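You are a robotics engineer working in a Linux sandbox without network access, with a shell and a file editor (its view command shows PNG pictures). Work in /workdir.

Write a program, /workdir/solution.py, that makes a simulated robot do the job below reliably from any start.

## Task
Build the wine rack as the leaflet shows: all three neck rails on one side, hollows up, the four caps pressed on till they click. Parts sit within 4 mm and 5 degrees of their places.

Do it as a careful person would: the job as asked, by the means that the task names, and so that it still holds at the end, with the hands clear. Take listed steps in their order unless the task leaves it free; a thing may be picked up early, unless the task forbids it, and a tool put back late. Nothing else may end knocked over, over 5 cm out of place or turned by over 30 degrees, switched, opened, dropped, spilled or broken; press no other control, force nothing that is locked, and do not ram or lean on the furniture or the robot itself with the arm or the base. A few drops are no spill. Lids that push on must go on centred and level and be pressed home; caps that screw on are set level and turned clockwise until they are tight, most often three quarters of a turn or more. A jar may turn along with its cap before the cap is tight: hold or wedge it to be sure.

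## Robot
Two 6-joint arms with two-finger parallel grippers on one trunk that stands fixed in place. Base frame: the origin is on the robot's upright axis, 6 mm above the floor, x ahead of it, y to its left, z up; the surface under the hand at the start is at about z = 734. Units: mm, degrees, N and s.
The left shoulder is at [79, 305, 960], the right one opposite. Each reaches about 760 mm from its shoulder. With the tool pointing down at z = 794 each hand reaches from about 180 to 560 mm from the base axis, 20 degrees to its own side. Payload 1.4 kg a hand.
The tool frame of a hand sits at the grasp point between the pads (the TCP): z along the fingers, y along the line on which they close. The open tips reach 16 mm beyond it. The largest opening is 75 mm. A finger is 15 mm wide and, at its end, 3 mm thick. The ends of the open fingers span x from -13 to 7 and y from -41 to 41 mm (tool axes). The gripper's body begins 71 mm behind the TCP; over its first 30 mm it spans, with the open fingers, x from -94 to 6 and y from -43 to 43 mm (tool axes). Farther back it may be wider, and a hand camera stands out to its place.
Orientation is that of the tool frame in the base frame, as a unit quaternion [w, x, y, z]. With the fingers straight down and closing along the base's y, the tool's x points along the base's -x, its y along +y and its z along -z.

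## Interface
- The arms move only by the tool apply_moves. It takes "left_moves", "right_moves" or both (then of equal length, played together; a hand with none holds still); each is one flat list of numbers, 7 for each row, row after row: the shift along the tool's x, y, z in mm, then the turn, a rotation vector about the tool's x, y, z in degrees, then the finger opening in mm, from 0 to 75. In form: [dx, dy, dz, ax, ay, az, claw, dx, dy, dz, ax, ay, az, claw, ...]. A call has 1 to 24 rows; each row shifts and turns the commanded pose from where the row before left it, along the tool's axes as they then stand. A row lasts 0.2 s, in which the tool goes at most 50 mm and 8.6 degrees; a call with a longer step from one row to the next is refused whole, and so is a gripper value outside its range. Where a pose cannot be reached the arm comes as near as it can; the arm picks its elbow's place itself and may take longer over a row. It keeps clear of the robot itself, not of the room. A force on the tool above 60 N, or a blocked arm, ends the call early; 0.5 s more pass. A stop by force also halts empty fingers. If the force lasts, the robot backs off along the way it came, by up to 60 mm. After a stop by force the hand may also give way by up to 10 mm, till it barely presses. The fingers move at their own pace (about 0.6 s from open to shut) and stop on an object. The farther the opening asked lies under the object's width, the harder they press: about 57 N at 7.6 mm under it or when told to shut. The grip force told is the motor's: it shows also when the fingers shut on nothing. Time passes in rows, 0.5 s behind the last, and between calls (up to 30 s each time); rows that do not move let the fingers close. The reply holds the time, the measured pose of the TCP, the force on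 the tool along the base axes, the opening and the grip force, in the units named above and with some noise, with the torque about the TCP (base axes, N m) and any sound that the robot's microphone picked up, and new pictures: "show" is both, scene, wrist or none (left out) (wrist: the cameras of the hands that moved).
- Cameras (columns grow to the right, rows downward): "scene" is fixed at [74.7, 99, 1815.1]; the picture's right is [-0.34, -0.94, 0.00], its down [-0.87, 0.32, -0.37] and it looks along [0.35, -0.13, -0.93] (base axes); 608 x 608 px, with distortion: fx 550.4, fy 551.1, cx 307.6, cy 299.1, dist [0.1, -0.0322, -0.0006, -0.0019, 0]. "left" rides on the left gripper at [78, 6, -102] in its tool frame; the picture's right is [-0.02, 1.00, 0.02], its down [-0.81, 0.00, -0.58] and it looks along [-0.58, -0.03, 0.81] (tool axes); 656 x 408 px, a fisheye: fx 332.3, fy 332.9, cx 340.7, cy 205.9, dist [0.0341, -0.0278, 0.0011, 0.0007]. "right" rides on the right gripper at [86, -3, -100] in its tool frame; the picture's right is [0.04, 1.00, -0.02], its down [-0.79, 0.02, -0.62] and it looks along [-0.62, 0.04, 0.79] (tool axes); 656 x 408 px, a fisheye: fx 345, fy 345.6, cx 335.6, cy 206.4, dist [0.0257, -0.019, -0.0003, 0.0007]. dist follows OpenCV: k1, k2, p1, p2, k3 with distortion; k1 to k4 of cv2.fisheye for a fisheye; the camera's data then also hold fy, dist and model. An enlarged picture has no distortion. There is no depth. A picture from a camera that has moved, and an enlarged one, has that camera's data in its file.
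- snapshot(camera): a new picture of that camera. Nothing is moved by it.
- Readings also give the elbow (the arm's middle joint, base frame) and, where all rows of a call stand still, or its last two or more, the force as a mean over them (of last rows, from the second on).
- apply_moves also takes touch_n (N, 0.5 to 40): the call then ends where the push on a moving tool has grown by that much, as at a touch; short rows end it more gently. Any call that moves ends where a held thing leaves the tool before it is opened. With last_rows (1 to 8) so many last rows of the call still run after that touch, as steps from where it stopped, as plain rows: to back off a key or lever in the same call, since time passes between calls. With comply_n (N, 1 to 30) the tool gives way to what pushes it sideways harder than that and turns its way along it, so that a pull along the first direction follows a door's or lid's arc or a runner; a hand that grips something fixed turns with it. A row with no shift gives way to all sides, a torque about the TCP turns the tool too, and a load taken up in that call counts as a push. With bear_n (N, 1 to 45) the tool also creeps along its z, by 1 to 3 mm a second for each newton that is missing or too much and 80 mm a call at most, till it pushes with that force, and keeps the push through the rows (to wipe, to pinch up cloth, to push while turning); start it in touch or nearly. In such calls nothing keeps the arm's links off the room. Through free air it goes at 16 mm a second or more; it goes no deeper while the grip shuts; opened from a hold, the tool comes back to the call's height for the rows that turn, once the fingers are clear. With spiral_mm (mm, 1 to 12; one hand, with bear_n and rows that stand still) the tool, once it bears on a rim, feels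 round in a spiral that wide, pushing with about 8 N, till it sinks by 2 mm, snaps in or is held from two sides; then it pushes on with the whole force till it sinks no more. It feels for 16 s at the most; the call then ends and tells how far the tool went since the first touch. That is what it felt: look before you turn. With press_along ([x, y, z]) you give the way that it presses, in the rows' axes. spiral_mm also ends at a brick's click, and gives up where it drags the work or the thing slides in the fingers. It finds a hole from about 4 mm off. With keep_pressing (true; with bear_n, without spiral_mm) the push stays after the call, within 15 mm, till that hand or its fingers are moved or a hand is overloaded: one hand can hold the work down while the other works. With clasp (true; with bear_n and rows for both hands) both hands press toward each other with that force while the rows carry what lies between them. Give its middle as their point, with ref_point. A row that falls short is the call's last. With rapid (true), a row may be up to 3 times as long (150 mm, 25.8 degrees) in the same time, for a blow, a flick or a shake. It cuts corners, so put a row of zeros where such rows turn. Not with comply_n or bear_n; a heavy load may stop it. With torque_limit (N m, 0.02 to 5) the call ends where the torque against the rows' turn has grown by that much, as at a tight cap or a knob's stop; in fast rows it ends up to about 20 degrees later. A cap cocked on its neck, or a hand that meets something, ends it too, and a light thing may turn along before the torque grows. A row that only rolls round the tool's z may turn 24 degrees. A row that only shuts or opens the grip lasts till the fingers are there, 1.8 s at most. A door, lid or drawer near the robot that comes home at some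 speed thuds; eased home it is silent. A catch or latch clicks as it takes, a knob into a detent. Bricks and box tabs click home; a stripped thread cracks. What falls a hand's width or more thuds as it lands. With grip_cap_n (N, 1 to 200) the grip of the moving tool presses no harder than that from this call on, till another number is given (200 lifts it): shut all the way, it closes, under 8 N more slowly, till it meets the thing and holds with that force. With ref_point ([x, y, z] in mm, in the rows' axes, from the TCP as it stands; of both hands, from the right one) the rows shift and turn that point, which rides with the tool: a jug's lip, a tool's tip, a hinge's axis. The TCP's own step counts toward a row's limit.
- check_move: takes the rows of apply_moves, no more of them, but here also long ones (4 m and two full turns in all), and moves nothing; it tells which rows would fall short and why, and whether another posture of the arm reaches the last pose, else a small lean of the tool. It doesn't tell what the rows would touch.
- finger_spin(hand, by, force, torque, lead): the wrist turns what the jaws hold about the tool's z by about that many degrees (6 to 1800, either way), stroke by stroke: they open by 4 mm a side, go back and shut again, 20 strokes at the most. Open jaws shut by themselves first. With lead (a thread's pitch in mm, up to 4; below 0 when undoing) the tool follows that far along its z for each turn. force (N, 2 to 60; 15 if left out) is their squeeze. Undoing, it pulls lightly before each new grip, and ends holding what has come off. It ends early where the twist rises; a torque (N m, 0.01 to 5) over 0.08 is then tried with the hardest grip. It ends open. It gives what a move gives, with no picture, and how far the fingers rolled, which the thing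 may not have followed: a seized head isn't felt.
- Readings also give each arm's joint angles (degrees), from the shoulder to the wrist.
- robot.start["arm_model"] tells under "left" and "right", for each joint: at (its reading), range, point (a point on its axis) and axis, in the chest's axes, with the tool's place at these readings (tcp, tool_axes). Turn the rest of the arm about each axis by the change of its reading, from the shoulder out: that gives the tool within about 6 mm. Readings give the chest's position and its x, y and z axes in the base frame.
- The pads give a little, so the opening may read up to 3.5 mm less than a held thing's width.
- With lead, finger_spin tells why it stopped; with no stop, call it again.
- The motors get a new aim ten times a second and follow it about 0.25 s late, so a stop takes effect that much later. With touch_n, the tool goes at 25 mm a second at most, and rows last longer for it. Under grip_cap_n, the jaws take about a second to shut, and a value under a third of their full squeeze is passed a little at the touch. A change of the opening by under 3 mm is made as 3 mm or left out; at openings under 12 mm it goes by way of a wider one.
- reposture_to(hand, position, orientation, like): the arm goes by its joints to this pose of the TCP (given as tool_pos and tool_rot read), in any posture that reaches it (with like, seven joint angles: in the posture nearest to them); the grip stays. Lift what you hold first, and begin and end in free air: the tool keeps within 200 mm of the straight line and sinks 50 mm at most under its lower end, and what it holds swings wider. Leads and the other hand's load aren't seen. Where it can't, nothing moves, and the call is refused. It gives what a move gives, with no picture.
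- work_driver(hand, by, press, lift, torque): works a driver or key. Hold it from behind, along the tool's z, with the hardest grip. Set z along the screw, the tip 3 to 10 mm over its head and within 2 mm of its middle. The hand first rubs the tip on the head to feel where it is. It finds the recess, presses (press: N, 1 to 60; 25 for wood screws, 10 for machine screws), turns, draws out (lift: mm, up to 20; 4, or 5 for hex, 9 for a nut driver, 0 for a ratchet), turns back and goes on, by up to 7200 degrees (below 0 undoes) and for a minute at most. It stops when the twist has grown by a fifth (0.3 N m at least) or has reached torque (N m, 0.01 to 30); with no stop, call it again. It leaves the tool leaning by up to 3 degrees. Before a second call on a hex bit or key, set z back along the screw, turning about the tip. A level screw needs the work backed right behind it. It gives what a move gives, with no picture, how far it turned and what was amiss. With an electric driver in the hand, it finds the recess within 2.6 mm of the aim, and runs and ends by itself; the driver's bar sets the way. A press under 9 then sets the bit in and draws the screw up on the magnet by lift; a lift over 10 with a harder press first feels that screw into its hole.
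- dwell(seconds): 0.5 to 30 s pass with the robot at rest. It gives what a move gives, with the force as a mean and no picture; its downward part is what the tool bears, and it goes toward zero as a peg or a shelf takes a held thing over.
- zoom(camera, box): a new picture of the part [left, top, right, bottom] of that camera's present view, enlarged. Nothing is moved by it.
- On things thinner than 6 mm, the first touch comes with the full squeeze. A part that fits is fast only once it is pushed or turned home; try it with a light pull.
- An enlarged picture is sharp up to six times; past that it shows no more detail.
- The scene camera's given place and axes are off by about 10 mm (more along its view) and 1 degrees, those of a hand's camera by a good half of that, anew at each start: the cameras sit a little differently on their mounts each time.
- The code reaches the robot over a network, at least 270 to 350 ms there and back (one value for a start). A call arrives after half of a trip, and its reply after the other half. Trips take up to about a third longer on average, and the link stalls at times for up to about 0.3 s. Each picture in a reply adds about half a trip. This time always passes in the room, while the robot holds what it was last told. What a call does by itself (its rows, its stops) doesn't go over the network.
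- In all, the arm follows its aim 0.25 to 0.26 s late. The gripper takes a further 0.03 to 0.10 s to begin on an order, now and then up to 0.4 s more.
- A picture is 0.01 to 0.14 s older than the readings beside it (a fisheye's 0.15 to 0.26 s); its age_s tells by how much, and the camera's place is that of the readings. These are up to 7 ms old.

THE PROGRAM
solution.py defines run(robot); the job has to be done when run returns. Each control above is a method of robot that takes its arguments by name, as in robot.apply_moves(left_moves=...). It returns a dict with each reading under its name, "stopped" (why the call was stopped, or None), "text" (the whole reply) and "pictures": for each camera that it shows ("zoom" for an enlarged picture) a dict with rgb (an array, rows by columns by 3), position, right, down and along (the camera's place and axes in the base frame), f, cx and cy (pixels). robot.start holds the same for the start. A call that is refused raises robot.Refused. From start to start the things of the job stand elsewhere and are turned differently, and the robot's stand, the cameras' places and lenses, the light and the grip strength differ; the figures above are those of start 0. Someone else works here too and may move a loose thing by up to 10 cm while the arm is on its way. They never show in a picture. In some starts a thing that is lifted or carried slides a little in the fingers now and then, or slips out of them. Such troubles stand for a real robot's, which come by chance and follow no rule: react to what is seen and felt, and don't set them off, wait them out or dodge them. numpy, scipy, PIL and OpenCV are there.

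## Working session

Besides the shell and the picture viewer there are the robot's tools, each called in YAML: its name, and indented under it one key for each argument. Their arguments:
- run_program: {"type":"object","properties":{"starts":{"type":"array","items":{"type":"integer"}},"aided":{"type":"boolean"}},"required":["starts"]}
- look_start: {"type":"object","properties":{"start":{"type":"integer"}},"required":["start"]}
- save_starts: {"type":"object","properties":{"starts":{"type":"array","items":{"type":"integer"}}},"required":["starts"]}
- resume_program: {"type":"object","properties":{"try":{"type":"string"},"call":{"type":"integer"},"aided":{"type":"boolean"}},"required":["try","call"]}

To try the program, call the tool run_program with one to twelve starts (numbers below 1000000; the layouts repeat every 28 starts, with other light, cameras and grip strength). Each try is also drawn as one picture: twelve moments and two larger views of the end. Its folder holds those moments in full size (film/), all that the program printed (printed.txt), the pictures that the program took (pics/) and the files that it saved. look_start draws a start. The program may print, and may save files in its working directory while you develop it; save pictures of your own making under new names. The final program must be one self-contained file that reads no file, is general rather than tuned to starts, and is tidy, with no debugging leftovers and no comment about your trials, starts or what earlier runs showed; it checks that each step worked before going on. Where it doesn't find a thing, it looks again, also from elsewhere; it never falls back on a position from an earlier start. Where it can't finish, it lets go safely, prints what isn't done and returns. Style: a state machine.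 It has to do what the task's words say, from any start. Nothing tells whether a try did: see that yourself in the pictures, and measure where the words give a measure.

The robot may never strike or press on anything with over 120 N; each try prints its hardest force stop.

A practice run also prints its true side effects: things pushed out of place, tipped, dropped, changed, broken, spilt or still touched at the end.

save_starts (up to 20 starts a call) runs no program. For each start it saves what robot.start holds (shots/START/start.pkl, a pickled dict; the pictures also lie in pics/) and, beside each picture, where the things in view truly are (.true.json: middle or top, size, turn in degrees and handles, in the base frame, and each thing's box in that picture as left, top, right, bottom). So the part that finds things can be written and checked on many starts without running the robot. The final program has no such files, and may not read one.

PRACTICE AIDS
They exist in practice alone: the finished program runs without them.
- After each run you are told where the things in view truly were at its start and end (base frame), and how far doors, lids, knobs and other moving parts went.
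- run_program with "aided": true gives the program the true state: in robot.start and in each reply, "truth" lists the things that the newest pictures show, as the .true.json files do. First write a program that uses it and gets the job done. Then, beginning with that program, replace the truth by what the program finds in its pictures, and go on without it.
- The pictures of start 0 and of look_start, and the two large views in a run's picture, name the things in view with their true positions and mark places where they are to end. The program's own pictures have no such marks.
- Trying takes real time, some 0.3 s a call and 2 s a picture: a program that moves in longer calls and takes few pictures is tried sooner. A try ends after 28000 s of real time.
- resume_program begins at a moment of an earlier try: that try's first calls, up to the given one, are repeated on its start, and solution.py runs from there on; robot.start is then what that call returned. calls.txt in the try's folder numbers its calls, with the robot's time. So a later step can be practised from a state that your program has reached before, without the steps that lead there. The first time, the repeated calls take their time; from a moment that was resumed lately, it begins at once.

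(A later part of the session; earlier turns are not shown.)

```bash
cd /workdir; wc -l src/*.py; cat dev/build.py; cat src/00_head.py src/10_geometry.py src/20_shapes.py
```

```text
    20 src/00_head.py
   145 src/10_geometry.py
   220 src/20_shapes.py
   118 src/30_view.py
   380 src/40_world.py
   270 src/50_find.py
   478 src/60_plan.py
   112 src/70_arms.py
   454 src/80_job.py
  2197 total
"""build.py            -> dev/sol.py only
build.py final      -> solution.py
build.py dbg [RESUME=path] [STOP=expr of job,name,done]"""
import glob,sys
src='\n\n'.join(open(f).read().strip('\n')+'\n' for f in sorted(glob.glob('/workdir/src/*.py')))
tail=open('/workdir/dev/debug_tail.py').read()
open('/workdir/dev/sol.py','w').write(src)
open('/workdir/dev/soldbg.py','w').write(src+'\n\n'+tail)
for a in sys.argv[2:]:
    k,v=a.split('=',1)
    if k=='RESUME': tail=tail.replace('RESUME = None',f"RESUME = '/workdir/runs/{v}'")
    if k=='STOP': tail=tail.replace('STOP = None',f'STOP = lambda job, name, done: {v}')
    if k=='EXTRA': src+='\n\n'+open(v).read()
if len(sys.argv)>1: open('/workdir/solution.py','w').write(src if sys.argv[1]=='final' else src+'\n\n'+tail)
"""Builds the wine rack of the leaflet with two soft arms and their hand cameras.

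Outlines of the parts are fitted to the hand cameras' pictures. One Kalman filter holds
the places of all parts together with the errors of the arms' own readings, so every
picture sharpens both. A state machine (Job) works through the leaflet part by part.
Units are mm, degrees and N; poses are 4 x 4 matrices in the robot's base frame.
"""
import copy
import itertools
from collections import Counter, namedtuple
from dataclasses import dataclass
from functools import cached_property
from types import SimpleNamespace

import cv2
import numpy as np
from scipy import ndimage
from scipy.optimize import linear_sum_assignment
from scipy.sparse.csgraph import dijkstra
from scipy.spatial.transform import Rotation
# ---------------------------------------------------------------- rigid motions

X, Y, Z = np.eye(3)
RAD = np.pi / 180
inv = np.linalg.inv


def norm(v):
    return np.linalg.norm(v, axis=-1)


def unit(v):
    return v / (norm(v)[..., None] + 1e-12)


def shift(x=0., y=0., z=0.):
    """Translation; arrays give a stack of poses."""
    p = np.stack(np.broadcast_arrays(x, y, z), -1)
    T = np.tile(np.eye(4), p.shape[:-1] + (1, 1))
    T[..., :3, 3] = p
    return T


def turn(axis, angle):
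    """Rotation about 'x', 'y' or 'z'; an array of angles gives a stack of poses."""
    i, j = {'x': (1, 2), 'y': (2, 0), 'z': (0, 1)}[axis]
    c, s = np.cos(np.radians(angle)), np.sin(np.radians(angle))
    T = np.tile(np.eye(4), np.shape(angle) + (1, 1))
    T[..., i, i], T[..., i, j], T[..., j, i], T[..., j, j] = c, -s, s, c
    return T


def twist(v):
    """Pose from a shift and a rotation vector."""
    T = shift(*v[:3])
    T[:3, :3] = Rotation.from_rotvec(v[3:], degrees=True).as_matrix()
    return T


def untwist(T):
    return np.r_[T[:3, 3], Rotation.from_matrix(T[:3, :3]).as_rotvec(degrees=True)]


def carry(T, points):
    """The points moved by a pose, or by each of a stack of poses."""
    origin = T[:3, 3] if T.ndim == 2 else T[..., None, :3, 3]
    return np.asarray(points, float) @ np.swapaxes(T[..., :3, :3], -1, -2) + origin


def between(a, b, step):
    """Poses on the straight way from a (left out) to b, at most step mm or step / 5 degrees apart."""
    motion = untwist(inv(a) @ b)
    n = int(max(norm(motion[:3]), 5 * norm(motion[3:])) / step) + 1
    return [a @ twist(motion * (i + 1) / n) for i in range(n)]


def flat(T, z=None):
    """The pose laid level, at its own height or at this one."""
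    return shift(*T[:2, 3], T[2, 3] if z is None else z) @ turn('z', np.degrees(np.arctan2(T[1, 0], T[0, 0])))


def scaled(T, scale):
    return shift(*(scale - 1) * T[:3, 3]) @ T


def adjoint(T):
    """Maps a small motion in the frame T (mm, degrees) to a screw of the base frame."""
    R, A = T[:3, :3], np.zeros((6, 6))
    A[:3, :3], A[3:, 3:] = R, R * RAD
    A[:3, 3:] = np.cross(T[:3, 3], R.T).T * RAD
    return A


def grid(*axes):
    """All combinations of the given values, as one flat array for each axis."""
    return [a.ravel() for a in np.meshgrid(*axes, indexing='ij')]


def in_batches(function, items, size):
    """Applies a function to an array bit by bit, which saves memory."""
    return np.concatenate([[]] + [function(items[i:i + size]) for i in range(0, len(items), size)])


# ---------------------------------------------------------------- arm kinematics

SIDES, OTHER = {'left': 1, 'right': -1}, {'left': 'right', 'right': 'left'}
FOOT = {side: np.array([60., 300 * sign, 960]) for side, sign in SIDES.items()}
SHOULDER, UPPER_ARM, FOREARM, CRANK, WRIST = 20., 264., 252.24, 13.76, 74.
TOOL = np.array([44., 0, 166.3])
JOINT_LOW = np.array([-148., -88, 27, -88, -88, -118])
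JOINT_HIGH = np.array([148., 118, 175, 88, 88, 118])
LINK_WEIGHTS = np.array([13.7, 9.8, 4.9, 9.8])
JOINT_TRAVEL = np.array([7, 7, 6, 4, 3, 2])     # about how many mm a degree of each joint moves the hand


def joints_for(side, T):
    """Joint angles that put the tool at T; NaN where the arm is too short."""
    wrist = T[..., :3, 3] - T[..., :3, :3] @ TOOL - FOOT[side]
    azimuth = np.degrees(np.arctan2(wrist[..., 1], wrist[..., 0]))
    L = turn('z', -azimuth) @ T
    pitch = np.arctan2(L[..., 0, 2], L[..., 2, 2]) % (2 * np.pi)
    c, s = np.cos(pitch), np.sin(pitch)
    sway = np.arcsin(np.clip(L[..., 1, 2], -1, 1))
    roll = np.arctan2(s * L[..., 2, 1] - c * L[..., 0, 1], c * L[..., 0, 0] - s * L[..., 2, 0])
    r, z = norm(wrist[..., :2]) - SHOULDER - WRIST * s, wrist[..., 2] - WRIST * c
    cosine = (r * r + z * z - UPPER_ARM ** 2 - FOREARM ** 2) / (2 * UPPER_ARM * FOREARM)
    bend = np.arccos(np.where(np.abs(cosine) <= 1, cosine, np.nan))
    lift = np.arctan2(r, z) - np.arctan2(FOREARM * np.sin(bend), UPPER_ARM + FOREARM * np.cos(bend))
    elbow = bend + CRANK * RAD
    return np.degrees(np.stack([azimuth * RAD, lift, elbow, pitch - lift - elbow, -sway, roll], -1))


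def links_at(side, q):
    """The frames of the six joints and of the tool for the joint angles q."""
    q = np.moveaxis(q, -1, 0)
    steps = [shift(*FOOT[side]) @ turn('z', q[0]), shift(SHOULDER) @ turn('y', q[1]),
             shift(z=UPPER_ARM) @ turn('y', q[2] - CRANK), shift(z=FOREARM) @ turn('y', q[3] + CRANK),
             shift(z=WRIST) @ turn('x', q[4]), turn('z', q[5]), shift(*TOOL)]
    return list(itertools.accumulate(steps, np.matmul))


def joint_screws(links):
    """The screw by which a degree of each joint moves the hand, one to a column."""
    axes = [T[..., :3, i] * RAD for T, i in zip(links, (2, 1, 1, 1, 0, 2))]
    return np.stack([np.concatenate([np.cross(T[..., :3, 3], axis), axis], -1) for T, axis in zip(links, axes)], -1)


def weight_torques(links):
    """What the arm's own weight puts on joints 2 to 5, in N m."""
    points = [T[..., :3, 3] for T in links[1:5]]
    axes = [T[..., :3, i] for T, i in zip(links[1:], (1, 1, 1, 0))]
    masses = np.array([(points[0] + points[1]) / 2, (points[1] + points[2]) / 2,
                       points[3], points[3] + 60 * links[5][..., :3, 2]])
    moments = [np.tensordot(LINK_WEIGHTS[j:], masses[j:] - point, 1) for j, point in enumerate(points)]
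    return np.stack([np.cross(moment, axis)[..., 2] / 1000 for moment, axis in zip(moments, axes)], -1)


def joint_room(q):
    """Degrees left to the nearest joint limit; negative if out of reach."""
    return np.nan_to_num(np.minimum(q - JOINT_LOW, JOINT_HIGH - q).min(-1), nan=-90)


def tool_pose(x, y, z, yaw=0., tilt=0.):
    """Fingers down, the camera looking toward yaw, then the tips swung that way by tilt."""
    return shift(x, y, z) @ turn('z', yaw) @ turn('y', 180 - tilt)
# ---------------------------------------------------------------- shapes
# An edge is sampled in short pieces: [middle, direction times length, normal, normal].
# The normals are those of the two faces that meet there, times the faces' widths.

def straight_edge(a, b, normal_1, normal_2, step=6):
    a, b = np.asarray(a, float), np.asarray(b, float)
    n = max(1, round(norm(b - a) / step))
    return [[a + (i + .5) / n * (b - a), (b - a) / n, normal_1, normal_2] for i in range(n)]


def round_edge(centre, radius, normal_1, normal_2, n=18):
    """A level circle; its normals are given as (outward, upward)."""
    spokes = turn('z', np.arange(n) * 360 / n)[:, :3, 0]
    return [[centre + radius * u, np.cross(Z, u) * 2 * np.pi * radius / n,
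             normal_1[0] * u + normal_1[1] * Z, normal_2[0] * u + normal_2[1] * Z] for u in spokes]


def outside(excess):
    """Signed distance to a box, from a point's excess over it along each axis."""
    return norm(np.maximum(excess, 0)) + np.minimum(excess.max(-1), 0)


class Bar:
    """A flat-bottomed solid along x whose top follows the heights zs."""

    def __init__(self, xs, zs, width):
        self.xs, self.zs = np.array(xs, float), np.array(zs, float)
        self.low = np.array([xs[0], -width / 2, 0])
        self.high = np.array([xs[-1], width / 2, max(zs)])
        corners = np.c_[np.r_[xs[0], xs, xs[-1]], np.zeros(len(xs) + 2), np.r_[0, zs, 0]]
        sides = np.roll(corners, -1, 0) - corners
        normals, half = np.cross(sides, Y), width / 2 * Y
        self.edges = []
        for i, (corner, side, normal) in enumerate(zip(corners, sides, normals)):
            for out in (half, -half):
                self.edges += straight_edge(corner + out, corner + side + out,
                                            unit(normal) * width, unit(out) * min(zs))
            if unit(normal) @ unit(normals[i - 1]) < .85:
                self.edges += straight_edge(corner - half, corner + half, unit(normal) * min(zs),
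                                            unit(normals[i - 1]) * min(zs), 4 + width / 100)

    def hides(self, points, rays, reach):
        a, b = (self.low - points) / rays, (self.high - points) / rays
        enter = np.maximum(np.minimum(a, b).max(1), 1)
        leave = np.minimum(np.maximum(a, b).min(1), reach)
        hit = (enter < leave) & ((points[:, 2] < self.high[2] - 1.5) | (rays[:, 2] < 0))    # the holes' rims show
        inner = points[hit, None] + rays[hit, None] * np.linspace(enter[hit], leave[hit], 9).T[..., None]
        hit[hit] = (inner[..., 2] < np.interp(inner[..., 0], self.xs, self.zs)).any(1)
        return hit

    def distance(self, points):
        return outside(np.maximum(self.low - points, points - self.high))


class Rod:
    """An upright round solid with a profile of (radius, height) that narrows at the top.

    A small crease says that its circles show only where they bound it.
    """

    def __init__(self, profile, x=0, y=0, crease=1., facets=24):
        self.axis, profile = np.array([x, y, 0.]), np.array(profile, float)
        self.radius, self.bottom, self.top = profile[:, 0].max(), profile[0, 1], profile[-1, 1]
        self.foot, self.shoulder = profile[profile[:, 0] == self.radius, 1]
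        sides = np.diff(profile, axis=0)
        normals = np.vstack([[0, -20], np.c_[sides[:, 1], -sides[:, 0]], [0, profile[-1, 0]]])
        self.edges = []
        for (radius, z), below, above in zip(profile, normals, normals[1:]):
            self.edges += round_edge(self.axis + z * Z, radius, crease * below, crease * above)
        for a, b, normal in zip(profile, profile[1:], unit(normals[1:]) / 100):
            for angle in np.arange(facets) * 360 / facets:
                here, before, after = (np.array([turn('z', angle + k * 180 / facets)[:3, 0], Z])
                                       for k in (0, -1, 1))
                self.edges += straight_edge(self.axis + a @ here, self.axis + b @ here,
                                            normal @ before, normal @ after, 5)

    def hides(self, points, rays, reach):
        points = points - self.axis
        a, b = (self.foot - points[:, 2]) / rays[:, 2], (self.shoulder - points[:, 2]) / rays[:, 2]
        enter, leave = np.maximum(np.minimum(a, b), .7), np.minimum(np.maximum(a, b), reach)
        nearest = np.clip(-(points * rays)[:, :2].sum(1) / (rays ** 2)[:, :2].sum(1), enter, leave)
        return (enter < leave) & (norm((points + rays * nearest[:, None])[:, :2]) < .98 * self.radius)

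    def distance(self, points):
        z = points[..., 2]
        return outside(np.stack([norm((points - self.axis)[..., :2]) - self.radius,
                                 np.maximum(self.bottom - z, z - self.top)], -1))


@dataclass
class Moved:
    """A solid at another pose."""
    solid: object
    pose: np.ndarray

    def hides(self, points, rays, reach):
        return self.solid.hides(carry(inv(self.pose), points), rays @ self.pose[:3, :3], reach)

    def distance(self, points):
        return self.solid.distance(carry(inv(self.pose), points))


class Shape:
    """A part at its nominal size; the origin is the middle of its underside."""

    def __init__(self, size, solids, holes=()):
        self.size, self.solids = np.array(size, float), solids
        rims = [round_edge(np.array([x, 0, size[2] - 1.2]), 6.25, (-1, 2.5), (-1, 2.5)) for x in holes]
        self.edges = np.concatenate([solid.edges for solid in solids] + rims)

    @cached_property
    def box(self):
        return np.transpose(grid((-.5, .5), (-.5, .5), (0, 1))) * self.size


class Fallen(Shape):
    """The shape of a kind after a quarter turn: a bar rolls about its x, a round part falls along it."""

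    def __init__(self, before):
        shape, self.before, self.rolls = SHAPES[before], before, before not in ROUND
        rotation = turn('z', 0 if self.rolls else 90) @ turn('x', 90)
        box = carry(rotation, shape.box)
        self.size, self.pose = np.ptp(box, axis=0), shift(*-box.mean(0)[:2], -box[:, 2].min()) @ rotation
        self.solids = [Moved(solid, self.pose) for solid in shape.solids]
        self.edges = shape.edges @ rotation[:3, :3].T
        self.edges[:, 0] += self.pose[:3, 3]

    @property
    def righted(self):
        """Where it is let go to stand as before. Near the table the hand can only take it past its tipping point."""
        _, width, height = SHAPES[self.before].size
        slant = turn('x', .65 * (self.before not in UPRIGHTS) * np.degrees(np.arctan2(width, height)))
        return shift(y=-width / 2) @ slant @ shift(y=width / 2) @ inv(self.pose)


PEG_X, PEG_Y, PEG_RADIUS, PEG_LENGTH = 112., 80., 6., 58.
BOARD, RAIL, SLEEVE, TIE, CAP = 18., 34., 70., 12., 22.
CORNERS = [(i * PEG_X, j * PEG_Y) for i in (-1, 1) for j in (-1, 1)]


def peg(foot, x=0, y=0):
    top = foot + PEG_LENGTH
    return Rod([(PEG_RADIUS, foot), (PEG_RADIUS, top - 1.8), (PEG_RADIUS - 1.8, top)], x, y)


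def rail(radius, depth):
    """A rail with two round hollows of this radius and depth."""
    x = radius * np.sin(np.linspace(-1, 1, 11) * np.arccos(1 - depth / radius))
    z = RAIL - depth + radius - np.sqrt(radius ** 2 - x ** 2)
    bar = Bar(np.r_[-130, x - 50, x + 50, 130], np.r_[RAIL, z, z, RAIL], 22)
    return Shape((260, 22, RAIL), [bar], (-PEG_X, PEG_X))


RAILS, UPRIGHTS = ('neck rail', 'bottle rail'), ('lower upright', 'upper upright')
BARS, ROUND = (*RAILS, 'side tie'), (*UPRIGHTS, 'cap')
KIT = {'base': 1, **dict.fromkeys(RAILS, 3), **dict.fromkeys(UPRIGHTS, 4), 'side tie': 2, 'cap': 4}
SHAPES = {
    'base': Shape((270, 194, BOARD + PEG_LENGTH), [Bar((-134.5, 134.5), (17.5, 17.5), 193)]
                  + [peg(BOARD, x, y) for x, y in CORNERS]),
    'neck rail': rail(17, 10),
    'bottle rail': rail(40, 16),
    **dict.fromkeys(UPRIGHTS, Shape((22, 22, SLEEVE + PEG_LENGTH),
                                    [Rod([(10.9, 0), (10.9, SLEEVE - 1), (9.9, SLEEVE)]), peg(SLEEVE)])),
    'side tie': Shape((194, 22, TIE), [Bar((-97, 97), (TIE, TIE), 22)], (-PEG_Y, PEG_Y)),
    'cap': Shape((26, 26, CAP), [Rod([(10.6, 0), (12.75, 4), (12.75, 15), (6, CAP)], crease=.001)]),
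}
SHAPES.update({'fallen ' + kind: Fallen(kind) for kind in BARS + ROUND})
SHAPES.update({'upturned ' + kind: Fallen('fallen ' + kind) for kind in RAILS})
FALLEN = [kind for kind in SHAPES if kind not in KIT]


def proper(kind):
    """The kind that a part is when it stands as it should."""
    return proper(SHAPES[kind].before) if kind in FALLEN else kind


@dataclass(eq=False)
class Seat:
    """A place in the rack: its pose in the base's frame, and how far the pegs stand above that."""
    kind: str
    anchor: np.ndarray
    depth: float
    part: object = None


def leaflet():
    """The steps of the leaflet in their order, each a list of seats."""
    steps, stub = [], PEG_LENGTH - RAIL
    for tier, z in enumerate(BOARD + (RAIL + SLEEVE) * np.arange(3)):
        if tier:
            steps.append([Seat(UPRIGHTS[tier - 1], shift(x, y, z - SLEEVE), stub) for x, y in CORNERS])
        steps.append([Seat(kind, shift(0, y, z), PEG_LENGTH) for kind, y in zip(RAILS, (-PEG_Y, PEG_Y))])
    steps.append([Seat('side tie', shift(x, 0, z + RAIL) @ turn('z', 90), stub) for x in (-PEG_X, PEG_X)])
    return steps + [[Seat('cap', shift(x, y, z + RAIL + TIE), stub - TIE) for x, y in CORNERS]]


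# The shelf and the pedestals that the arms stand on.
SHELF, SHELF_PLACE = Bar((-140, 156), (60, 60), 920), np.array([0, 0, 812.])
PEDESTALS = [Rod([(60, 872), (60, 1020)], *foot[:2]) for foot in FOOT.values()]

# Balls that fill the upper arm, the forearm and the wrist: x, y, z and radius in the frame of each link.
ARM_BALLS = {1: [(0, 0, z, 42) for z in (0, 53, 106, 159, 212)],
             2: [(0, 0, 0, 50), (-25, 0, 55, 48), (-18, 0, 110, 40), (-10, 0, 160, 38), (0, 0, 210, 40)],
             3: [(0, 0, 0, 46), (0, 0, 40, 38), (-62, 0, 50, 38), (-62, 0, 78, 38)]}

# Cross-sections of a finger in the tool frame: z, front x, rear x, thickness.
FINGER = np.array([[16, 6, -5, 3], [-13.8, 6, -32, 8], [-36, 6, -60, 17], [-50, 6, -97, 23], [-90, 6, -97, 26]])


def finger_corners(sign, gap):
    """For each cross-section: inner front, inner rear, outer rear and outer front corner."""
    return np.array([[(x, sign * (gap / 2 + y), z) for x, y in ((front, 0), (rear, 0), (rear, thick), (front, thick))]
                     for z, front, rear, thick in FINGER])


def finger_edges(gap):
    """The edges that bound the fingers as their own camera sees them."""
    lines = np.array([[(5.6, 2.39, 16), (5.72, 7.67, -13.8)], [(5.72, 7.67, -13.8), (5.9, 19.35, -42)],
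                      [(-2.9, -.71, 16), (-55.2, 2.47, -42)]]) + gap / 2 * Y
    return np.concatenate([straight_edge(a, b, X, -X, 3)[1:-1] for a, b in np.r_[lines, lines * (1, -1, 1)]])
```

```bash
cd /workdir; cat src/30_view.py; sed -n 1,200p src/40_world.py
```

```text
# ---------------------------------------------------------------- pictures

def read_pose(reply, side):
    T = shift(*reply[side + '_tool_pos'])
    T[:3, :3] = Rotation.from_quat(np.roll(reply[side + '_tool_rot'], -1)).as_matrix()
    return T


class View:
    """A picture of a hand camera, with the hand's readings at that time."""

    def __init__(self, side, picture, reply):
        self.side, self.rgb = side, picture['rgb']
        self.reading, self.gap = read_pose(reply, side), reply[side + '_finger_gap']
        self.focal = np.array([picture['f'], picture.get('fy', picture['f'])])
        self.centre = np.array([picture['cx'], picture['cy']])
        self.size = np.array(self.rgb.shape[1::-1])
        self.fisheye = np.r_[picture['dist'][::-1], 1] if picture.get('model') == 'fisheye' else None
        self.pose = shift(*picture['position'])
        self.pose[:3, :3] = Rotation.from_matrix(
            np.c_[picture['right'], picture['down'], picture['along']]).as_matrix()
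        self.grain = np.percentile(norm(np.diff(cv2.GaussianBlur(self.rgb.astype(np.float32), (0, 0), 1), axis=1)), 40)
        self.open = np.ones(self.rgb.shape[:2], bool)
        self.bare = None

    def pixels(self, points):
        """Where points of the camera's frame show in the picture."""
        if self.fisheye is None:
            return points[..., :2] / np.maximum(points[..., 2:], 1) * self.focal + self.centre
        r = norm(points[..., :2]) + 1e-9
        angle = np.minimum(np.arctan2(r, points[..., 2]), 1.5)
        stretch = angle * np.polyval(self.fisheye, angle ** 2) / r
        return points[..., :2] * stretch[..., None] * self.focal + self.centre

    def project(self, points):
        return self.pixels(carry(inv(self.pose), points))

    def lookup(self, image, uv, *layer):
        """Values of a map over the picture at the pixels uv; zero outside."""
        inside = ((uv >= 0) & (uv <= self.size - 1)).all(-1)
        i = np.clip(uv + .5, 0, self.size - 1).astype(int)
        return image[(*layer, i[..., 1], i[..., 0])] * inside

    def mask_hand(self, mount):
        """Closes the pixels that show the hand itself or lie outside the lens."""
        closed = np.zeros(self.open.shape, np.uint8)
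        half = max(45, self.gap / 2 + 27)
        pieces = [np.transpose(grid((6, -90), (-half, half), (-62, -95)))]
        for sign in (-1, 1):
            corners = finger_corners(sign, self.gap)
            pieces += [corners[i:i + 2].reshape(-1, 3) for i in range(len(FINGER) - 1)]
        for corners in pieces:
            points = np.linspace(corners[:, None], corners[None], 5).reshape(-1, 3)
            uv = np.clip(self.pixels(carry(inv(mount), points)), -2e4, 2e4)
            cv2.fillConvexPoly(closed, cv2.convexHull(uv.round().astype(np.int32)), 1)
        if self.fisheye is not None:
            regions, _ = ndimage.label(self.rgb.max(2) < 6)
            closed[np.isin(regions, regions[[0, 0, -1, -1], [0, -1, 0, -1]]) & (regions > 0)] = 1
        self.open = cv2.distanceTransform(1 - closed, cv2.DIST_L2, 3) > self.focal[0] / 85
        self.open[:3] = self.open[-3:] = self.open[:, :3] = self.open[:, -3:] = False

    def colour(self):
        """Brightness and two colour differences, weighted for finding edges. Shadows are lifted as the grain allows."""
        rgb, lift = self.rgb.astype(np.float32), 1 / float(np.clip(self.grain, .45, 1)) - 1
        r, g, b = np.moveaxis(rgb + lift * 30 * np.tanh(rgb / 30), 2, 0)
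        return np.dstack([.35 * r + .5 * g + .15 * b, 1.5 * (r - g), .7 * (g - b)])

    def redness(self):
        smooth = cv2.GaussianBlur(self.rgb.astype(np.float32), (0, 0), .8) + 6
        return np.log(smooth[..., 0] / smooth[..., 1])

    @cached_property
    def edge_maps(self):
        """How well each pixel lies on an edge of each of 8 directions: sharp, and smeared."""
        smooth = cv2.GaussianBlur(self.colour(), (0, 0), .7)
        gx, gy = cv2.Sobel(smooth, -1, 1, 0) / 8, cv2.Sobel(smooth, -1, 0, 1) / 8
        xx, xy, yy = (gx * gx).sum(2), (gx * gy).sum(2), (gy * gy).sum(2)
        sharp, smeared, width = [], [], max(2, self.focal[0] / 250)
        for c, s in turn('z', np.arange(8) * 22.5)[:, :2, 0].astype(np.float32):
            along = np.abs(c * c * xx + 2 * c * s * xy + s * s * yy)
            edge = np.maximum(np.sqrt(np.abs(xx + yy - along)) - 1.5 * np.sqrt(along), 0) ** 2
            edge = (255 * edge / (edge + 16)).astype(np.uint8) * self.open
            sharp.append(edge)
            smeared.append(cv2.GaussianBlur(cv2.dilate(cv2.blur(edge, (2, 2)), np.ones((5, 5))), (0, 0), width))
        return np.array(sharp), np.array(smeared)

    def edge_support(self, uv, direction, smeared=False):
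        layer = np.round(np.arctan2(direction[..., 1], direction[..., 0]) * 8 / np.pi).astype(int) % 8
        return self.lookup(self.edge_maps[int(smeared)], uv, layer) / 255

    def edges_across(self, uv, direction, reach, keep=5):
        """The clearest edges on a line across each outline piece: offsets, and trust from 0 to 1."""
        normal = direction[:, ::-1] * (-1, 1)
        steps = np.arange(-reach - 2, reach + 2.1, .5)
        line = uv[:, None] + steps[:, None] * normal[:, None]
        spacing, colour = max(1, self.focal[0] / 500), self.colour()
        profile = np.mean([cv2.remap(colour, (line + k * spacing * direction[:, None]).astype(np.float32), None,
                                     cv2.INTER_CUBIC, borderMode=cv2.BORDER_REPLICATE) for k in range(-2, 3)], 0)
        slope = 2 * norm(ndimage.gaussian_filter1d(profile, 1.4, axis=1, order=1))
        before, here, after = slope[:, 3:-5], slope[:, 4:-4], slope[:, 5:-3]
        peak = (here > before) & (here >= after) & (here > 1.5)
        offset = steps[4:-4] + peak * .25 * (before - after) / np.minimum(before - 2 * here + after, -1e-6)
        best = np.argsort(-(peak * here), axis=1)[:, :keep]
        trust = peak * here ** 2 / (here ** 2 + 20)
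        return np.take_along_axis(offset, best, 1), np.take_along_axis(trust, best, 1)


def visible_pieces(edges, eyes, focal):
    """Which edge pieces show from each eye (in the shape's frame), and which of them bound it."""
    a, b = (eyes @ edges[:, k].T - (edges[:, 0] * edges[:, k]).sum(1) for k in (2, 3))
    bounding = a * b < 0
    return bounding | (np.minimum(a, b) * focal > 2.5 * (eyes ** 2).sum(-1)[..., None]), bounding


def hidden_by(solids, eye, points):
    """Which points lie behind the solids, all in the solids' frame."""
    rays, reach = unit(eye - points) + 1e-9, norm(eye - points)
    return np.any([solid.hides(points, rays, reach) for solid in solids], 0)
# ---------------------------------------------------------------- the estimate of the world

TABLE_HEIGHT = 735.
SCALE, TABLE = 0, 1

# What is unknown about each arm, with its spread before any picture is taken.
ARM_UNKNOWNS = {
    'offset': [1.8, 1.2, 2, 3.5, 3, 2.7],       # of each joint's reading
    'sag': [.1, .3, .6, .8],                    # of joints 2 to 5, degrees for each N m
    'play': [.11],                              # of joint 1, which no weight holds to one side
    'trim': [20, 12, 10, .5, .8, 1.3],          # a rigid motion that makes up for these at the fingertips
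    'limit': [1.],                              # of what the trim may ask of a joint, round TRIM_LIMIT
    'tool': [.7, .7, 1, .3, .3, 0],
    'mount': [5, 5, 8, .6, .6, .6],             # of the camera
    'drift': [.4, .4, .4, .08, .08, .08],       # whatever else changes with the posture
}
TRIM_LIMIT = 8.5
FADING = {'play': 40, 'drift': 200}             # mm of travel after which these are new
ON_TABLE = np.array([1, 1, 0, 0, 0, .5])    # how a thing can shift on the table
IN_FINGERS = np.array([.5, .05, 2, .1, .3, .1])     # and how between the pads, mostly downward

# Ever bolder guesses at how a part has shifted since the last picture.
Guess = namedtuple('Guess', 'handicap spread sunk drift', defaults=(0, 0))
PUSHES = [Guess(0, .7 * ON_TABLE), Guess(.1, 4 * ON_TABLE, drift=1)] + 2 * [Guess(.15, 12 * ON_TABLE, drift=2)]
SLIPS = [Guess(0, .7 * IN_FINGERS), *(Guess(.02 + mm / 400, (.7 + mm / 12) * IN_FINGERS, mm) for mm in (4, 7, 11, 16)),
         Guess(.17, 12 * IN_FINGERS * (1, 1, 1, 1, 3, 1))]


@dataclass(eq=False)
class Part:
    kind: str
    states: slice
    holder: object = 'table'    # 'table', the side of a hand, or the base
    anchor: np.ndarray = None   # the pose in the holder's frame, which the states correct
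    troubles: int = 0
    detours: int = 0
    doubt: float = 0    # grows while it doesn't show where it should; from 1 on it is looked for


@dataclass
class Outline:
    """The edge pieces that a picture should show, one row for each."""
    owner: np.ndarray       # index of the part; the fingers come last
    uv: np.ndarray
    direction: np.ndarray
    length: np.ndarray      # pixels
    zoom: np.ndarray        # pixels for each mm
    bounding: np.ndarray
    jacobian: np.ndarray    # of uv by the states

    @property
    def normal(self):
        return self.direction[:, ::-1] * (-1, 1)

    @property
    def across(self):
        """How far each state moves each piece across itself."""
        return np.einsum('ni,nij->nj', self.normal, self.jacobian)


class World:
    """Kalman filter over the kit's scale, the table's height, the arms' errors and the parts' poses."""

    def __init__(self, readings):
        self.x, self.cov = np.zeros(0), np.zeros((0, 0))
        self.extend([.05, 12])
        self.arm = {side: {name: self.extend(spread) for name, spread in ARM_UNKNOWNS.items()} for side in SIDES}
        self.readings, self.mounts, self.table_redness, self.parts = dict(readings), {}, {}, []
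        self.random = np.random.default_rng(0)
        for side, x, z in itertools.product(SIDES, (300, 450), (790, 950)):     # straight ahead, the tips read true
            tool, J = self.hand_frame(side, tool_pose(x, FOOT[side][1], z))
            self.correct((inv(adjoint(tool)) @ J)[:3], np.zeros(3), 2.5)

    def extend(self, spread):
        n = len(self.x)
        self.x, self.cov = np.r_[self.x, np.zeros(len(spread))], np.pad(self.cov, (0, len(spread)))
        self.cov[n:, n:] = np.diag(np.square(spread))
        return slice(n, len(self.x))

    def correct(self, J, errors, noise):
        gain = self.cov @ J.T @ inv(J @ self.cov @ J.T + noise ** 2 * np.eye(len(J)))
        self.x, self.cov = self.x + gain @ errors, self.cov - gain @ J @ self.cov

    @property
    def scale(self):
        return 1 + self.x[SCALE]

    @property
    def table(self):
        return TABLE_HEIGHT + self.x[TABLE]

    def moved(self, side, reading):
        """Takes a hand's new reading; errors that belong to the old posture fade."""
        step = untwist(inv(self.readings[side]) @ reading)
        self.readings[side] = reading
        for name, travel in FADING.items():
            states, keep = self.arm[side][name], np.exp(-(norm(step[:3]) + 3 * norm(step[3:])) / travel)
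            self.x[states] *= keep
            self.cov[states] *= keep
            self.cov[:, states] *= keep
            self.cov[states, states] += np.diag(np.square(ARM_UNKNOWNS[name])) * (1 - keep ** 2)

    def joint_errors(self, side, q, x):
        """What to add to the joints' readings q, by the states x. Either may be a stack."""
        arm, links = self.arm[side], links_at(side, q)
        trim = np.linalg.solve(joint_screws(links), adjoint(shift(*FOOT[side])) @ x[..., arm['trim'], None])[..., 0]
        excess = np.abs(trim).max(-1, keepdims=True) / (TRIM_LIMIT + x[..., arm['limit']])
        errors = x[..., arm['offset']] + trim / np.maximum(excess, 1)
        errors[..., :1] += x[..., arm['play']]
        errors[..., 1:5] += x[..., arm['sag']] * weight_torques(links)
        return errors

    def tool_error(self, side):
        return twist(self.x[self.arm[side]['tool']] + self.x[self.arm[side]['drift']])

    def links(self, side, q):
        """Where the joints and the tool truly are when the joints read q."""
        links = links_at(side, q + self.joint_errors(side, q, self.x))
        return links[:6] + [links[6] @ self.tool_error(side)]

    def joints(self, side, poses):
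        """What the joints read when the tool is truly at these poses."""
        q = joints_for(side, poses @ inv(self.tool_error(side)))
        near = joint_room(q) > -20
        true = q[near]
        for _ in range(4):
            before = q.copy()
            q[near] = true - self.joint_errors(side, q[near], self.x)
        q[norm(q - before) > 3] = np.nan    # at full stretch no reading gives the pose
        return q

    def joint_room(self, side, q):
        """Degrees left to the nearest joint limit when the joints read q: by these readings, and truly."""
        room = joint_room(q)
        q = q[room > 0]
        room[room > 0] = np.minimum(joint_room(q), joint_room(q + self.joint_errors(side, q, self.x)) + 2)
        return room

    def hand_frame(self, side, reading):
        """The true pose of a tool that reads so, and its screw for each state."""
        arm, q = self.arm[side], joints_for(side, reading)
        links, errors = self.links(side, q), self.joint_errors(side, q, self.x + np.eye(len(self.x)) / 1000)
        J = joint_screws(links) @ (errors - errors[SCALE]).T * 1000
        J[:, arm['tool']] = J[:, arm['drift']] = adjoint(links[6])
        return links[6], J

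    def hand(self, side):
        return self.hand_frame(side, self.readings[side])[0]

    def mount(self, side):
        return self.mounts[side] @ twist(self.x[self.arm[side]['mount']])

    def part_frame(self, part):
        """The pose of a part, and its screw for each state."""
        anchor = part.anchor
        if part.holder == 'table':
            T, J = shift(z=self.table), np.zeros((6, len(self.x)))
            J[2, TABLE] = 1
        elif part.holder in SIDES:
            T, J = self.hand_frame(part.holder, self.readings[part.holder])
        else:
            T, J = self.part_frame(part.holder)
            J[:3, SCALE] += T[:3, :3] @ anchor[:3, 3]
            anchor = scaled(anchor, self.scale)
        T = T @ anchor @ twist(self.x[part.states])
        J[:, part.states] = adjoint(T)
        return T, J

    def pose(self, part):
        return self.part_frame(part)[0]

    def top(self, part):
        return carry(self.pose(part), (0, 0, SHAPES[part.kind].size[2] * self.scale + 2))

    def add(self, kind, pose, spread):
        part = Part(kind, self.extend([0] * 6))
        self.parts.append(part)
        self.lay(part, pose, spread)
        return part

    def lay(self, part, pose, spread):
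        self.attach(part, 'table', shift(z=-self.table) @ pose)
        self.loosen(part, spread)

    def attach(self, part, holder, anchor):
        part.holder, part.anchor = holder, anchor
        self.x[part.states] = self.cov[part.states] = self.cov[:, part.states] = 0

    def loosen(self, part, spread, frame=None):
        """The part may have moved by this spread: along the base's axes, or in the given frame."""
        pose = self.pose(part)
        A = inv(adjoint(pose)) @ adjoint(shift(*pose[:3, 3]) if frame is None else frame) * spread
        self.cov[part.states, part.states] += A @ A.T

    def fuse(self, part, twin):
        """Takes two estimates of one part to be the same."""
        for noise in (5, .1):
            (A, by_part), (B, by_twin) = self.part_frame(part), self.part_frame(twin)
            errors = untwist(inv(A) @ B @ turn('z', 180 * (A[:3, 0] @ B[:3, 0] < 0)))
            self.correct(inv(adjoint(A)) @ (by_part - by_twin), errors, noise)
```

```bash
cd /workdir; sed -n 201,380p src/40_world.py; cat src/70_arms.py
```

```text
    def grip(self, part):
        """The pose of the tool that holds a part, in the part's frame."""
        return inv(part.anchor @ twist(self.x[part.states]))

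    def loose(self):
        return [part for part in self.parts[1:] if part.holder == 'table']

    def resting(self, but=None):
        """The kind and the pose of each part that is not in a hand."""
        return [(part.kind, self.pose(part)) for part in self.parts if part is not but and part.holder not in SIDES]

    def distance(self, points, things, limit=80.):
        """How far the points are from the nearest of these things, up to a limit."""
        flat = points.reshape(-1, 3)
        distance, (x, y, z) = np.full(len(flat), limit), flat.T.copy()
        for kind, pose in things:
            box = carry(pose, SHAPES[kind].box * self.scale)
            low, high = box.min(0) - limit, box.max(0) + limit
            near = np.flatnonzero((x > low[0]) & (x < high[0]) & (y > low[1]) & (y < high[1]) & (z < high[2]))
            local = carry(inv(pose), flat[near]) / self.scale
            for solid in SHAPES[kind].solids:
                distance[near] = np.minimum(distance[near], solid.distance(local) * self.scale)
        return distance.reshape(points.shape[:-1])

    def hidden(self, eye, points):
        hidden = hidden_by([SHELF], eye - SHELF_PLACE, points - SHELF_PLACE)
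        for part in self.parts:
            into = inv(self.pose(part))
            hidden |= hidden_by(SHAPES[part.kind].solids, carry(into, eye) / self.scale, carry(into, points) / self.scale)
        return hidden

    def outline(self, view):
        """Puts the view at its estimated pose and lists the edges that it should show.

        While no part is known these are the fingers' edges, which tell where the camera sits.
        """
        hand, by_hand = self.hand_frame(view.side, view.reading)
        view.pose = hand @ self.mount(view.side)
        eye, by_camera = view.pose[:3, 3], by_hand.copy()
        by_camera[:, self.arm[view.side]['mount']] = adjoint(view.pose)
        bodies = [(SHAPES[part.kind].edges, self.scale, *self.part_frame(part)) for part in self.parts]
        if not bodies:
            bodies.append((finger_edges(view.gap), 1, hand, by_hand))
        rows = []
        for index, (edges, scale, T, _) in enumerate(bodies):
            shown, bounding = visible_pieces(edges, carry(inv(T), eye) / scale, view.focal[0])
            arm, piece = np.moveaxis(edges[shown, :2] @ T[:3, :3].T, 1, 0)
            rows.append(np.c_[np.full(len(arm), index), bounding[shown], T[:3, 3] + scale * arm, scale * piece,
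                              arm * (index < len(self.parts))])
        rows = np.concatenate(rows)
        pale = np.array([part.kind != 'cap' for part in self.parts] + [False])[rows[:, 0].astype(int)]
        rows[pale, 4] = np.maximum(rows[pale, 4], self.table + 1)     # their feet are lost in their shadows
        keep = view.lookup(view.open, view.project(rows[:, 2:5]))
        keep[keep] = ~self.hidden(eye, rows[keep, 2:5])
        rows = rows[keep | (rows[:, 0] == len(self.parts))]
        owner, points = rows[:, 0].astype(int), rows[:, 2:5]
        uv = view.project(points)
        by_point = np.stack([view.project(points + .01 * axis) - uv for axis in (X, Y, Z)], -1) * 100
        piece = (by_point @ rows[:, 5:8, None])[..., 0]
        by_screw = np.concatenate([by_point, np.cross(points[:, None], by_point)], -1)
        jacobian = np.zeros((len(uv), 2, len(self.x)))
        for index, body in enumerate(bodies):
            jacobian[owner == index] = by_screw[owner == index] @ (body[3] - by_camera)
        jacobian[..., SCALE] += (by_point @ rows[:, 8:11, None])[..., 0]
        return Outline(owner, uv, unit(piece), norm(piece), view.focal[0] / norm(points - eye), rows[:, 1] > 0, jacobian)

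    def rough_fit(self, view, outline):
        """Searches the likely states for those that lay the outline on edges of the picture."""
        values, vectors = np.linalg.eigh(self.cov)
        root = vectors * np.sqrt(np.maximum(values, 0))
        weight = outline.length * (.3 + outline.bounding)
        weight /= np.sqrt(np.bincount(outline.owner, weight))[outline.owner]
        weight /= weight.sum()
        shares, sizes, modes = np.linalg.svd(outline.across @ root * np.sqrt(weight)[:, None], full_matrices=False)
        telling = shares ** 2 @ (sizes ** 2 / (sizes ** 2 + .3))
        pieces = self.random.choice(len(weight), 300, p=(weight + telling / telling.sum()) / 2)
        root = root @ modes[:12].T
        motions, best = np.concatenate(outline.jacobian[pieces] @ root), np.zeros_like(root[:1])
        for width in (1.3, .7, .4, .25, .15, .08):
            tries = np.r_[best, self.random.normal(self.random.choice(best, 800), width)]
            uv = outline.uv[pieces] + (tries @ motions.T).reshape(len(tries), -1, 2)
            score = view.edge_support(uv, outline.direction[pieces], True).mean(1) - .002 * (tries ** 2).sum(1)
            best = tries[np.argsort(-score)[:20]]
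        self.x = self.x + root @ best[0]

    def prepare(self, view):
        """Tells a view where it was taken, and which pixels show the hand and the bare table."""
        view.pose = self.hand_frame(view.side, view.reading)[0] @ self.mount(view.side)
        view.mask_hand(self.mount(view.side))
        view.bare = ndimage.binary_erosion(view.redness() < self.table_redness[view.side])

    def observe(self, view, doubt=0):
        """Fits the states to a picture, with so many times more drift than usual. Gives its agreement."""
        self.moved(view.side, view.reading)
        drift = self.arm[view.side]['drift']
        self.cov[drift, drift] += np.diag(np.square(ARM_UNKNOWNS['drift'])) * doubt ** 2
        prior, information, blur = self.x.copy(), np.zeros_like(self.cov), None
        for final in (2, .8, .6, .6):
            outline = self.outline(view)
            if len(outline.uv) < 4:
                break
            if blur is None:
                spread = np.sqrt(((outline.jacobian[::3] @ self.cov) * outline.jacobian[::3]).sum((1, 2)))
                blur = np.clip(np.percentile(spread, 98) * .7, 1, view.focal[0] / 100)
                if blur > view.focal[0] / 140:
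                    self.rough_fit(view, outline)
                    outline = self.outline(view)
            information = self.settle(view, outline, prior, blur, min(blur, final))
            blur = min(blur, final)
        self.cov = np.linalg.solve(np.eye(len(prior)) + self.cov @ information, self.cov)
        self.cov = (self.cov + self.cov.T) / 2
        return self.agreement(view)

    def track(self, view, parts):
        """Observes a view, letting each of these parts have shifted ever farther till it fits. Gives the agreement."""
        self.moved(view.side, view.reading)
        prior = self.x, self.cov

        def fit(guesses):
            self.x, self.cov = (values.copy() for values in prior)
            for part, guess in guesses.items():
                if not isinstance(part.holder, Part):
                    self.x[part.states][:3] -= guess.sunk * self.pose(part)[2, :3]
                    self.loosen(part, guess.spread, flat(self.hand(part.holder)) if part.holder in SIDES else None)
            agreement = self.observe(view, max((guess.drift for guess in guesses.values()), default=0))
            agreement.update({part: agreement[part] - np.array([0, guess.handicap]) for part, guess in guesses.items()})
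            score = sum(agreement[part][1] for part in parts)
            return SimpleNamespace(score=score, guesses=guesses, agreement=agreement, states=(self.x, self.cov))

        options = {part: SLIPS if part.holder in SIDES else PUSHES for part in parts}
        best = fit({part: options[part][0] for part in parts})
        for part in parts:
            enough = .55 if part.kind == 'cap' else .85 if part.kind in RAILS and part.holder in SIDES else .75
            for guess in options[part][1:]:
                if best.agreement[part][1] < enough - guess.handicap * (best.guesses[part].handicap > 0):
                    best = max(best, fit({**best.guesses, part: guess}), key=lambda trial: trial.score)
        self.x, self.cov = best.states
        for part, (length, share) in best.agreement.items():
            if part.holder != 'table' or part.kind in BY_PEG or share > .6 and length > 60:
                part.doubt = 0
            elif share < .35:
                part.doubt += length / 200
        return best.agreement

    def settle(self, view, outline, prior, first_blur, last_blur):
        """Draws the outline onto the edges near it, ever more choosily. Gives the information gained."""
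        offset, trust = view.edges_across(outline.uv, outline.direction, round(2.5 * first_blur + 1))
        J = outline.across
        used = np.flatnonzero(J.any(0))
        J, start, link = J[:, used], self.x[used], self.cov[:, used]
        worth = np.minimum(outline.length, 12) * (.5 + .5 * outline.bounding) / 5
        worth /= np.sqrt(1 + np.bincount(outline.owner, worth) / 100)[outline.owner]
        for blur in np.geomspace(first_blur, last_blur, 6):
            near = trust * np.exp(-.5 * ((offset - (J @ (self.x[used] - start))[:, None]) / blur) ** 2)
            total = near.sum(1) + 1e-9
            weight = worth * total / (total + .25) * min(1, 1.5 / blur) ** 2
            H = J.T @ (J * weight[:, None])
            pull = J.T @ (weight * (near * offset).sum(1) / total) + H @ (start - prior[used])
            self.x = prior + link @ np.linalg.solve(np.eye(len(used)) + H @ link[used], pull)
        information = np.zeros_like(self.cov)
        information[np.ix_(used, used)] = H
        return information

    def agreement(self, view):
        """For each part, with all that it carries: the pixels of outline that should show, and the share that does.

        The share is that along the part's worst axis, as the sides of a bar say nothing about its ends.
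        """
        outline = self.outline(view)
        if not len(outline.uv):
            return {part: (0, 0) for part in self.parts}
        offset, trust = view.edges_across(outline.uv, outline.direction, 3)
        found = ((np.abs(offset).T < np.maximum(1.3, .5 * outline.zoom)) & (trust.T > .1 + .1 * outline.bounding)).any(0)
        weight, agreement = outline.length * (.5 + .5 * outline.bounding), {}
        for part in self.parts:
            motions = unit(np.swapaxes(outline.jacobian[..., part.states][..., :3], 1, 2))
            facing = weight[:, None] * (motions * outline.normal[:, None]).sum(2) ** 2
            agreement[part] = facing.sum(0).max(), ((found @ facing + 8) / (facing.sum(0) + 10)).min()
        return agreement
# ---------------------------------------------------------------- driving the arms

JOINT_GIVE = np.array([.2, .21, .27, 3.5, 3.5, 3.5])    # degrees for each N m
FREE_LAG, BLOCKED_LAG = 7, 13       # how far a hand trails its command: in free air at most, held up at least


class Trouble(Exception):
    """A step did not go as planned."""


def miss(a, b):
    """How far two poses are apart: mm, with a degree counting as two."""
    return norm(untwist(inv(a) @ b) * (1, 1, 1, 2, 2, 2))


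class Arms:
    """Sends rows to the robot, and keeps track of what each hand was told and what it reads."""

    def __init__(self, robot, world):
        self.robot, self.world, self.reply = robot, world, robot.start
        self.command = dict(world.readings)
        self.opening = {side: 75. for side in SIDES}
        self.clicked = False

    def gap(self, side):
        return self.reply[side + '_finger_gap']

    def force(self, side):
        return np.array(self.reply.get(side + '_mean force', self.reply[side + '_force']))

    def lag(self, side):
        return miss(self.command[side], self.world.readings[side])

    def check_free(self, side):
        if self.lag(side) > BLOCKED_LAG:
            raise Trouble(f'something holds up the {side} hand')

    def send(self, paths, rest=2, **options):
        """Leads the command of each given hand through its poses, one to a row."""
        rows = {}
        for side, poses in paths.items():
            poses = [self.command[side], *poses]
            steps = [untwist(inv(a) @ b) for a, b in zip(poses, poses[1:])] + [np.zeros(6)] * rest
            rows[side] = np.c_[steps, np.full(len(steps), self.opening[side])]
            self.command[side] = poses[-1]
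        for chunk in np.array_split(np.arange(len(steps)), -(-len(steps) // 24)):
            self.reply = self.robot.apply_moves(
                **{side + '_moves': rows[side][chunk].ravel().tolist() for side in rows}, **options)
            for side in SIDES:
                self.world.moved(side, read_pose(self.reply, side))
            self.clicked |= 'snap' in self.reply['text']
            why = self.reply['stopped'] or ('out of reach' in self.reply['text'] and 'a pose was out of reach')
            if why:
                self.command.update({side: self.world.readings[side] for side in paths})
                raise Trouble(why)

    def reading_at(self, side, poses):
        """What a tool reads when it truly is at these poses."""
        q = self.world.joints(side, poses)
        if not np.isfinite(q).all():
            raise Trouble('a pose is out of reach')
        return links_at(side, q)[6]

    def follow(self, side, postures):
        """Takes the joints through these postures, halting briefly at each."""
        rows = []
        for a, b in zip(postures, postures[1:]):
            n = int(max(np.abs(b - a) @ JOINT_TRAVEL / 32, np.abs(b - a).sum() / 8)) + 2
            rows += [*np.linspace(a, b, n + 1)[1:], b]
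        poses = links_at(side, np.array(rows))[6]
        if self.lag(side) > FREE_LAG:       # a stop has left the command elsewhere
            self.command[side] = self.world.readings[side]
        self.send({side: [*between(self.command[side], poses[0], 40), *poses[1:]]})
        self.check_free(side)

    def swing(self, side, reading):
        """Takes the joints straight to where the tool reads so, high over the table."""
        self.follow(side, joints_for(side, np.array([self.command[side], reading])))

    def move(self, side, goal, step=10, share=1.):
        """Moves a hand's command by a share of what is left to the goal, in rows of this step."""
        left = untwist(inv(self.world.readings[side]) @ self.reading_at(side, goal))
        self.send({side: between(self.command[side], self.command[side] @ twist(share * left), step)})

    def steer(self, side, goal, tolerance=1.2):
        """Moves through free air again and again, as the joints' friction leaves each move a little off."""
        for share in (1, 1, .7, .7, .7):
            if miss(self.world.hand(side), goal) > tolerance:
                self.move(side, goal, share=share)
                self.check_free(side)

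    def bear_down(self, side, newtons):
        """Adds to a hand's push, straight down: each joint is aimed ahead by as much as it will give."""
        links = self.world.links(side, joints_for(side, self.world.readings[side]))
        levers = (inv(adjoint(shift(*links[6][:3, 3]))) @ joint_screws(links))[2] / RAD / 1000
        aim = links_at(side, joints_for(side, self.command[side]) - JOINT_GIVE * levers * newtons)[6]
        self.send({side: between(self.command[side], aim, 3)}, rest=3)

    def relax(self, *sides):
        """Tells the hands to stay where they are, so that they stop pushing."""
        for side in sides:
            self.send({side: between(self.command[side], self.world.readings[side], 5)})

    def set_fingers(self, opening, *sides):
        if any(abs(self.opening[side] - opening) > 1 for side in sides):
            self.opening.update(dict.fromkeys(sides, float(opening)))
            self.send({side: [] for side in sides}, rest=4)

    def view(self, side):
        """What the hand's camera shows, once the arm is at rest."""
        self.send({side: []}, show='wrist')
        return View(side, self.reply['pictures'][side], self.reply)
```

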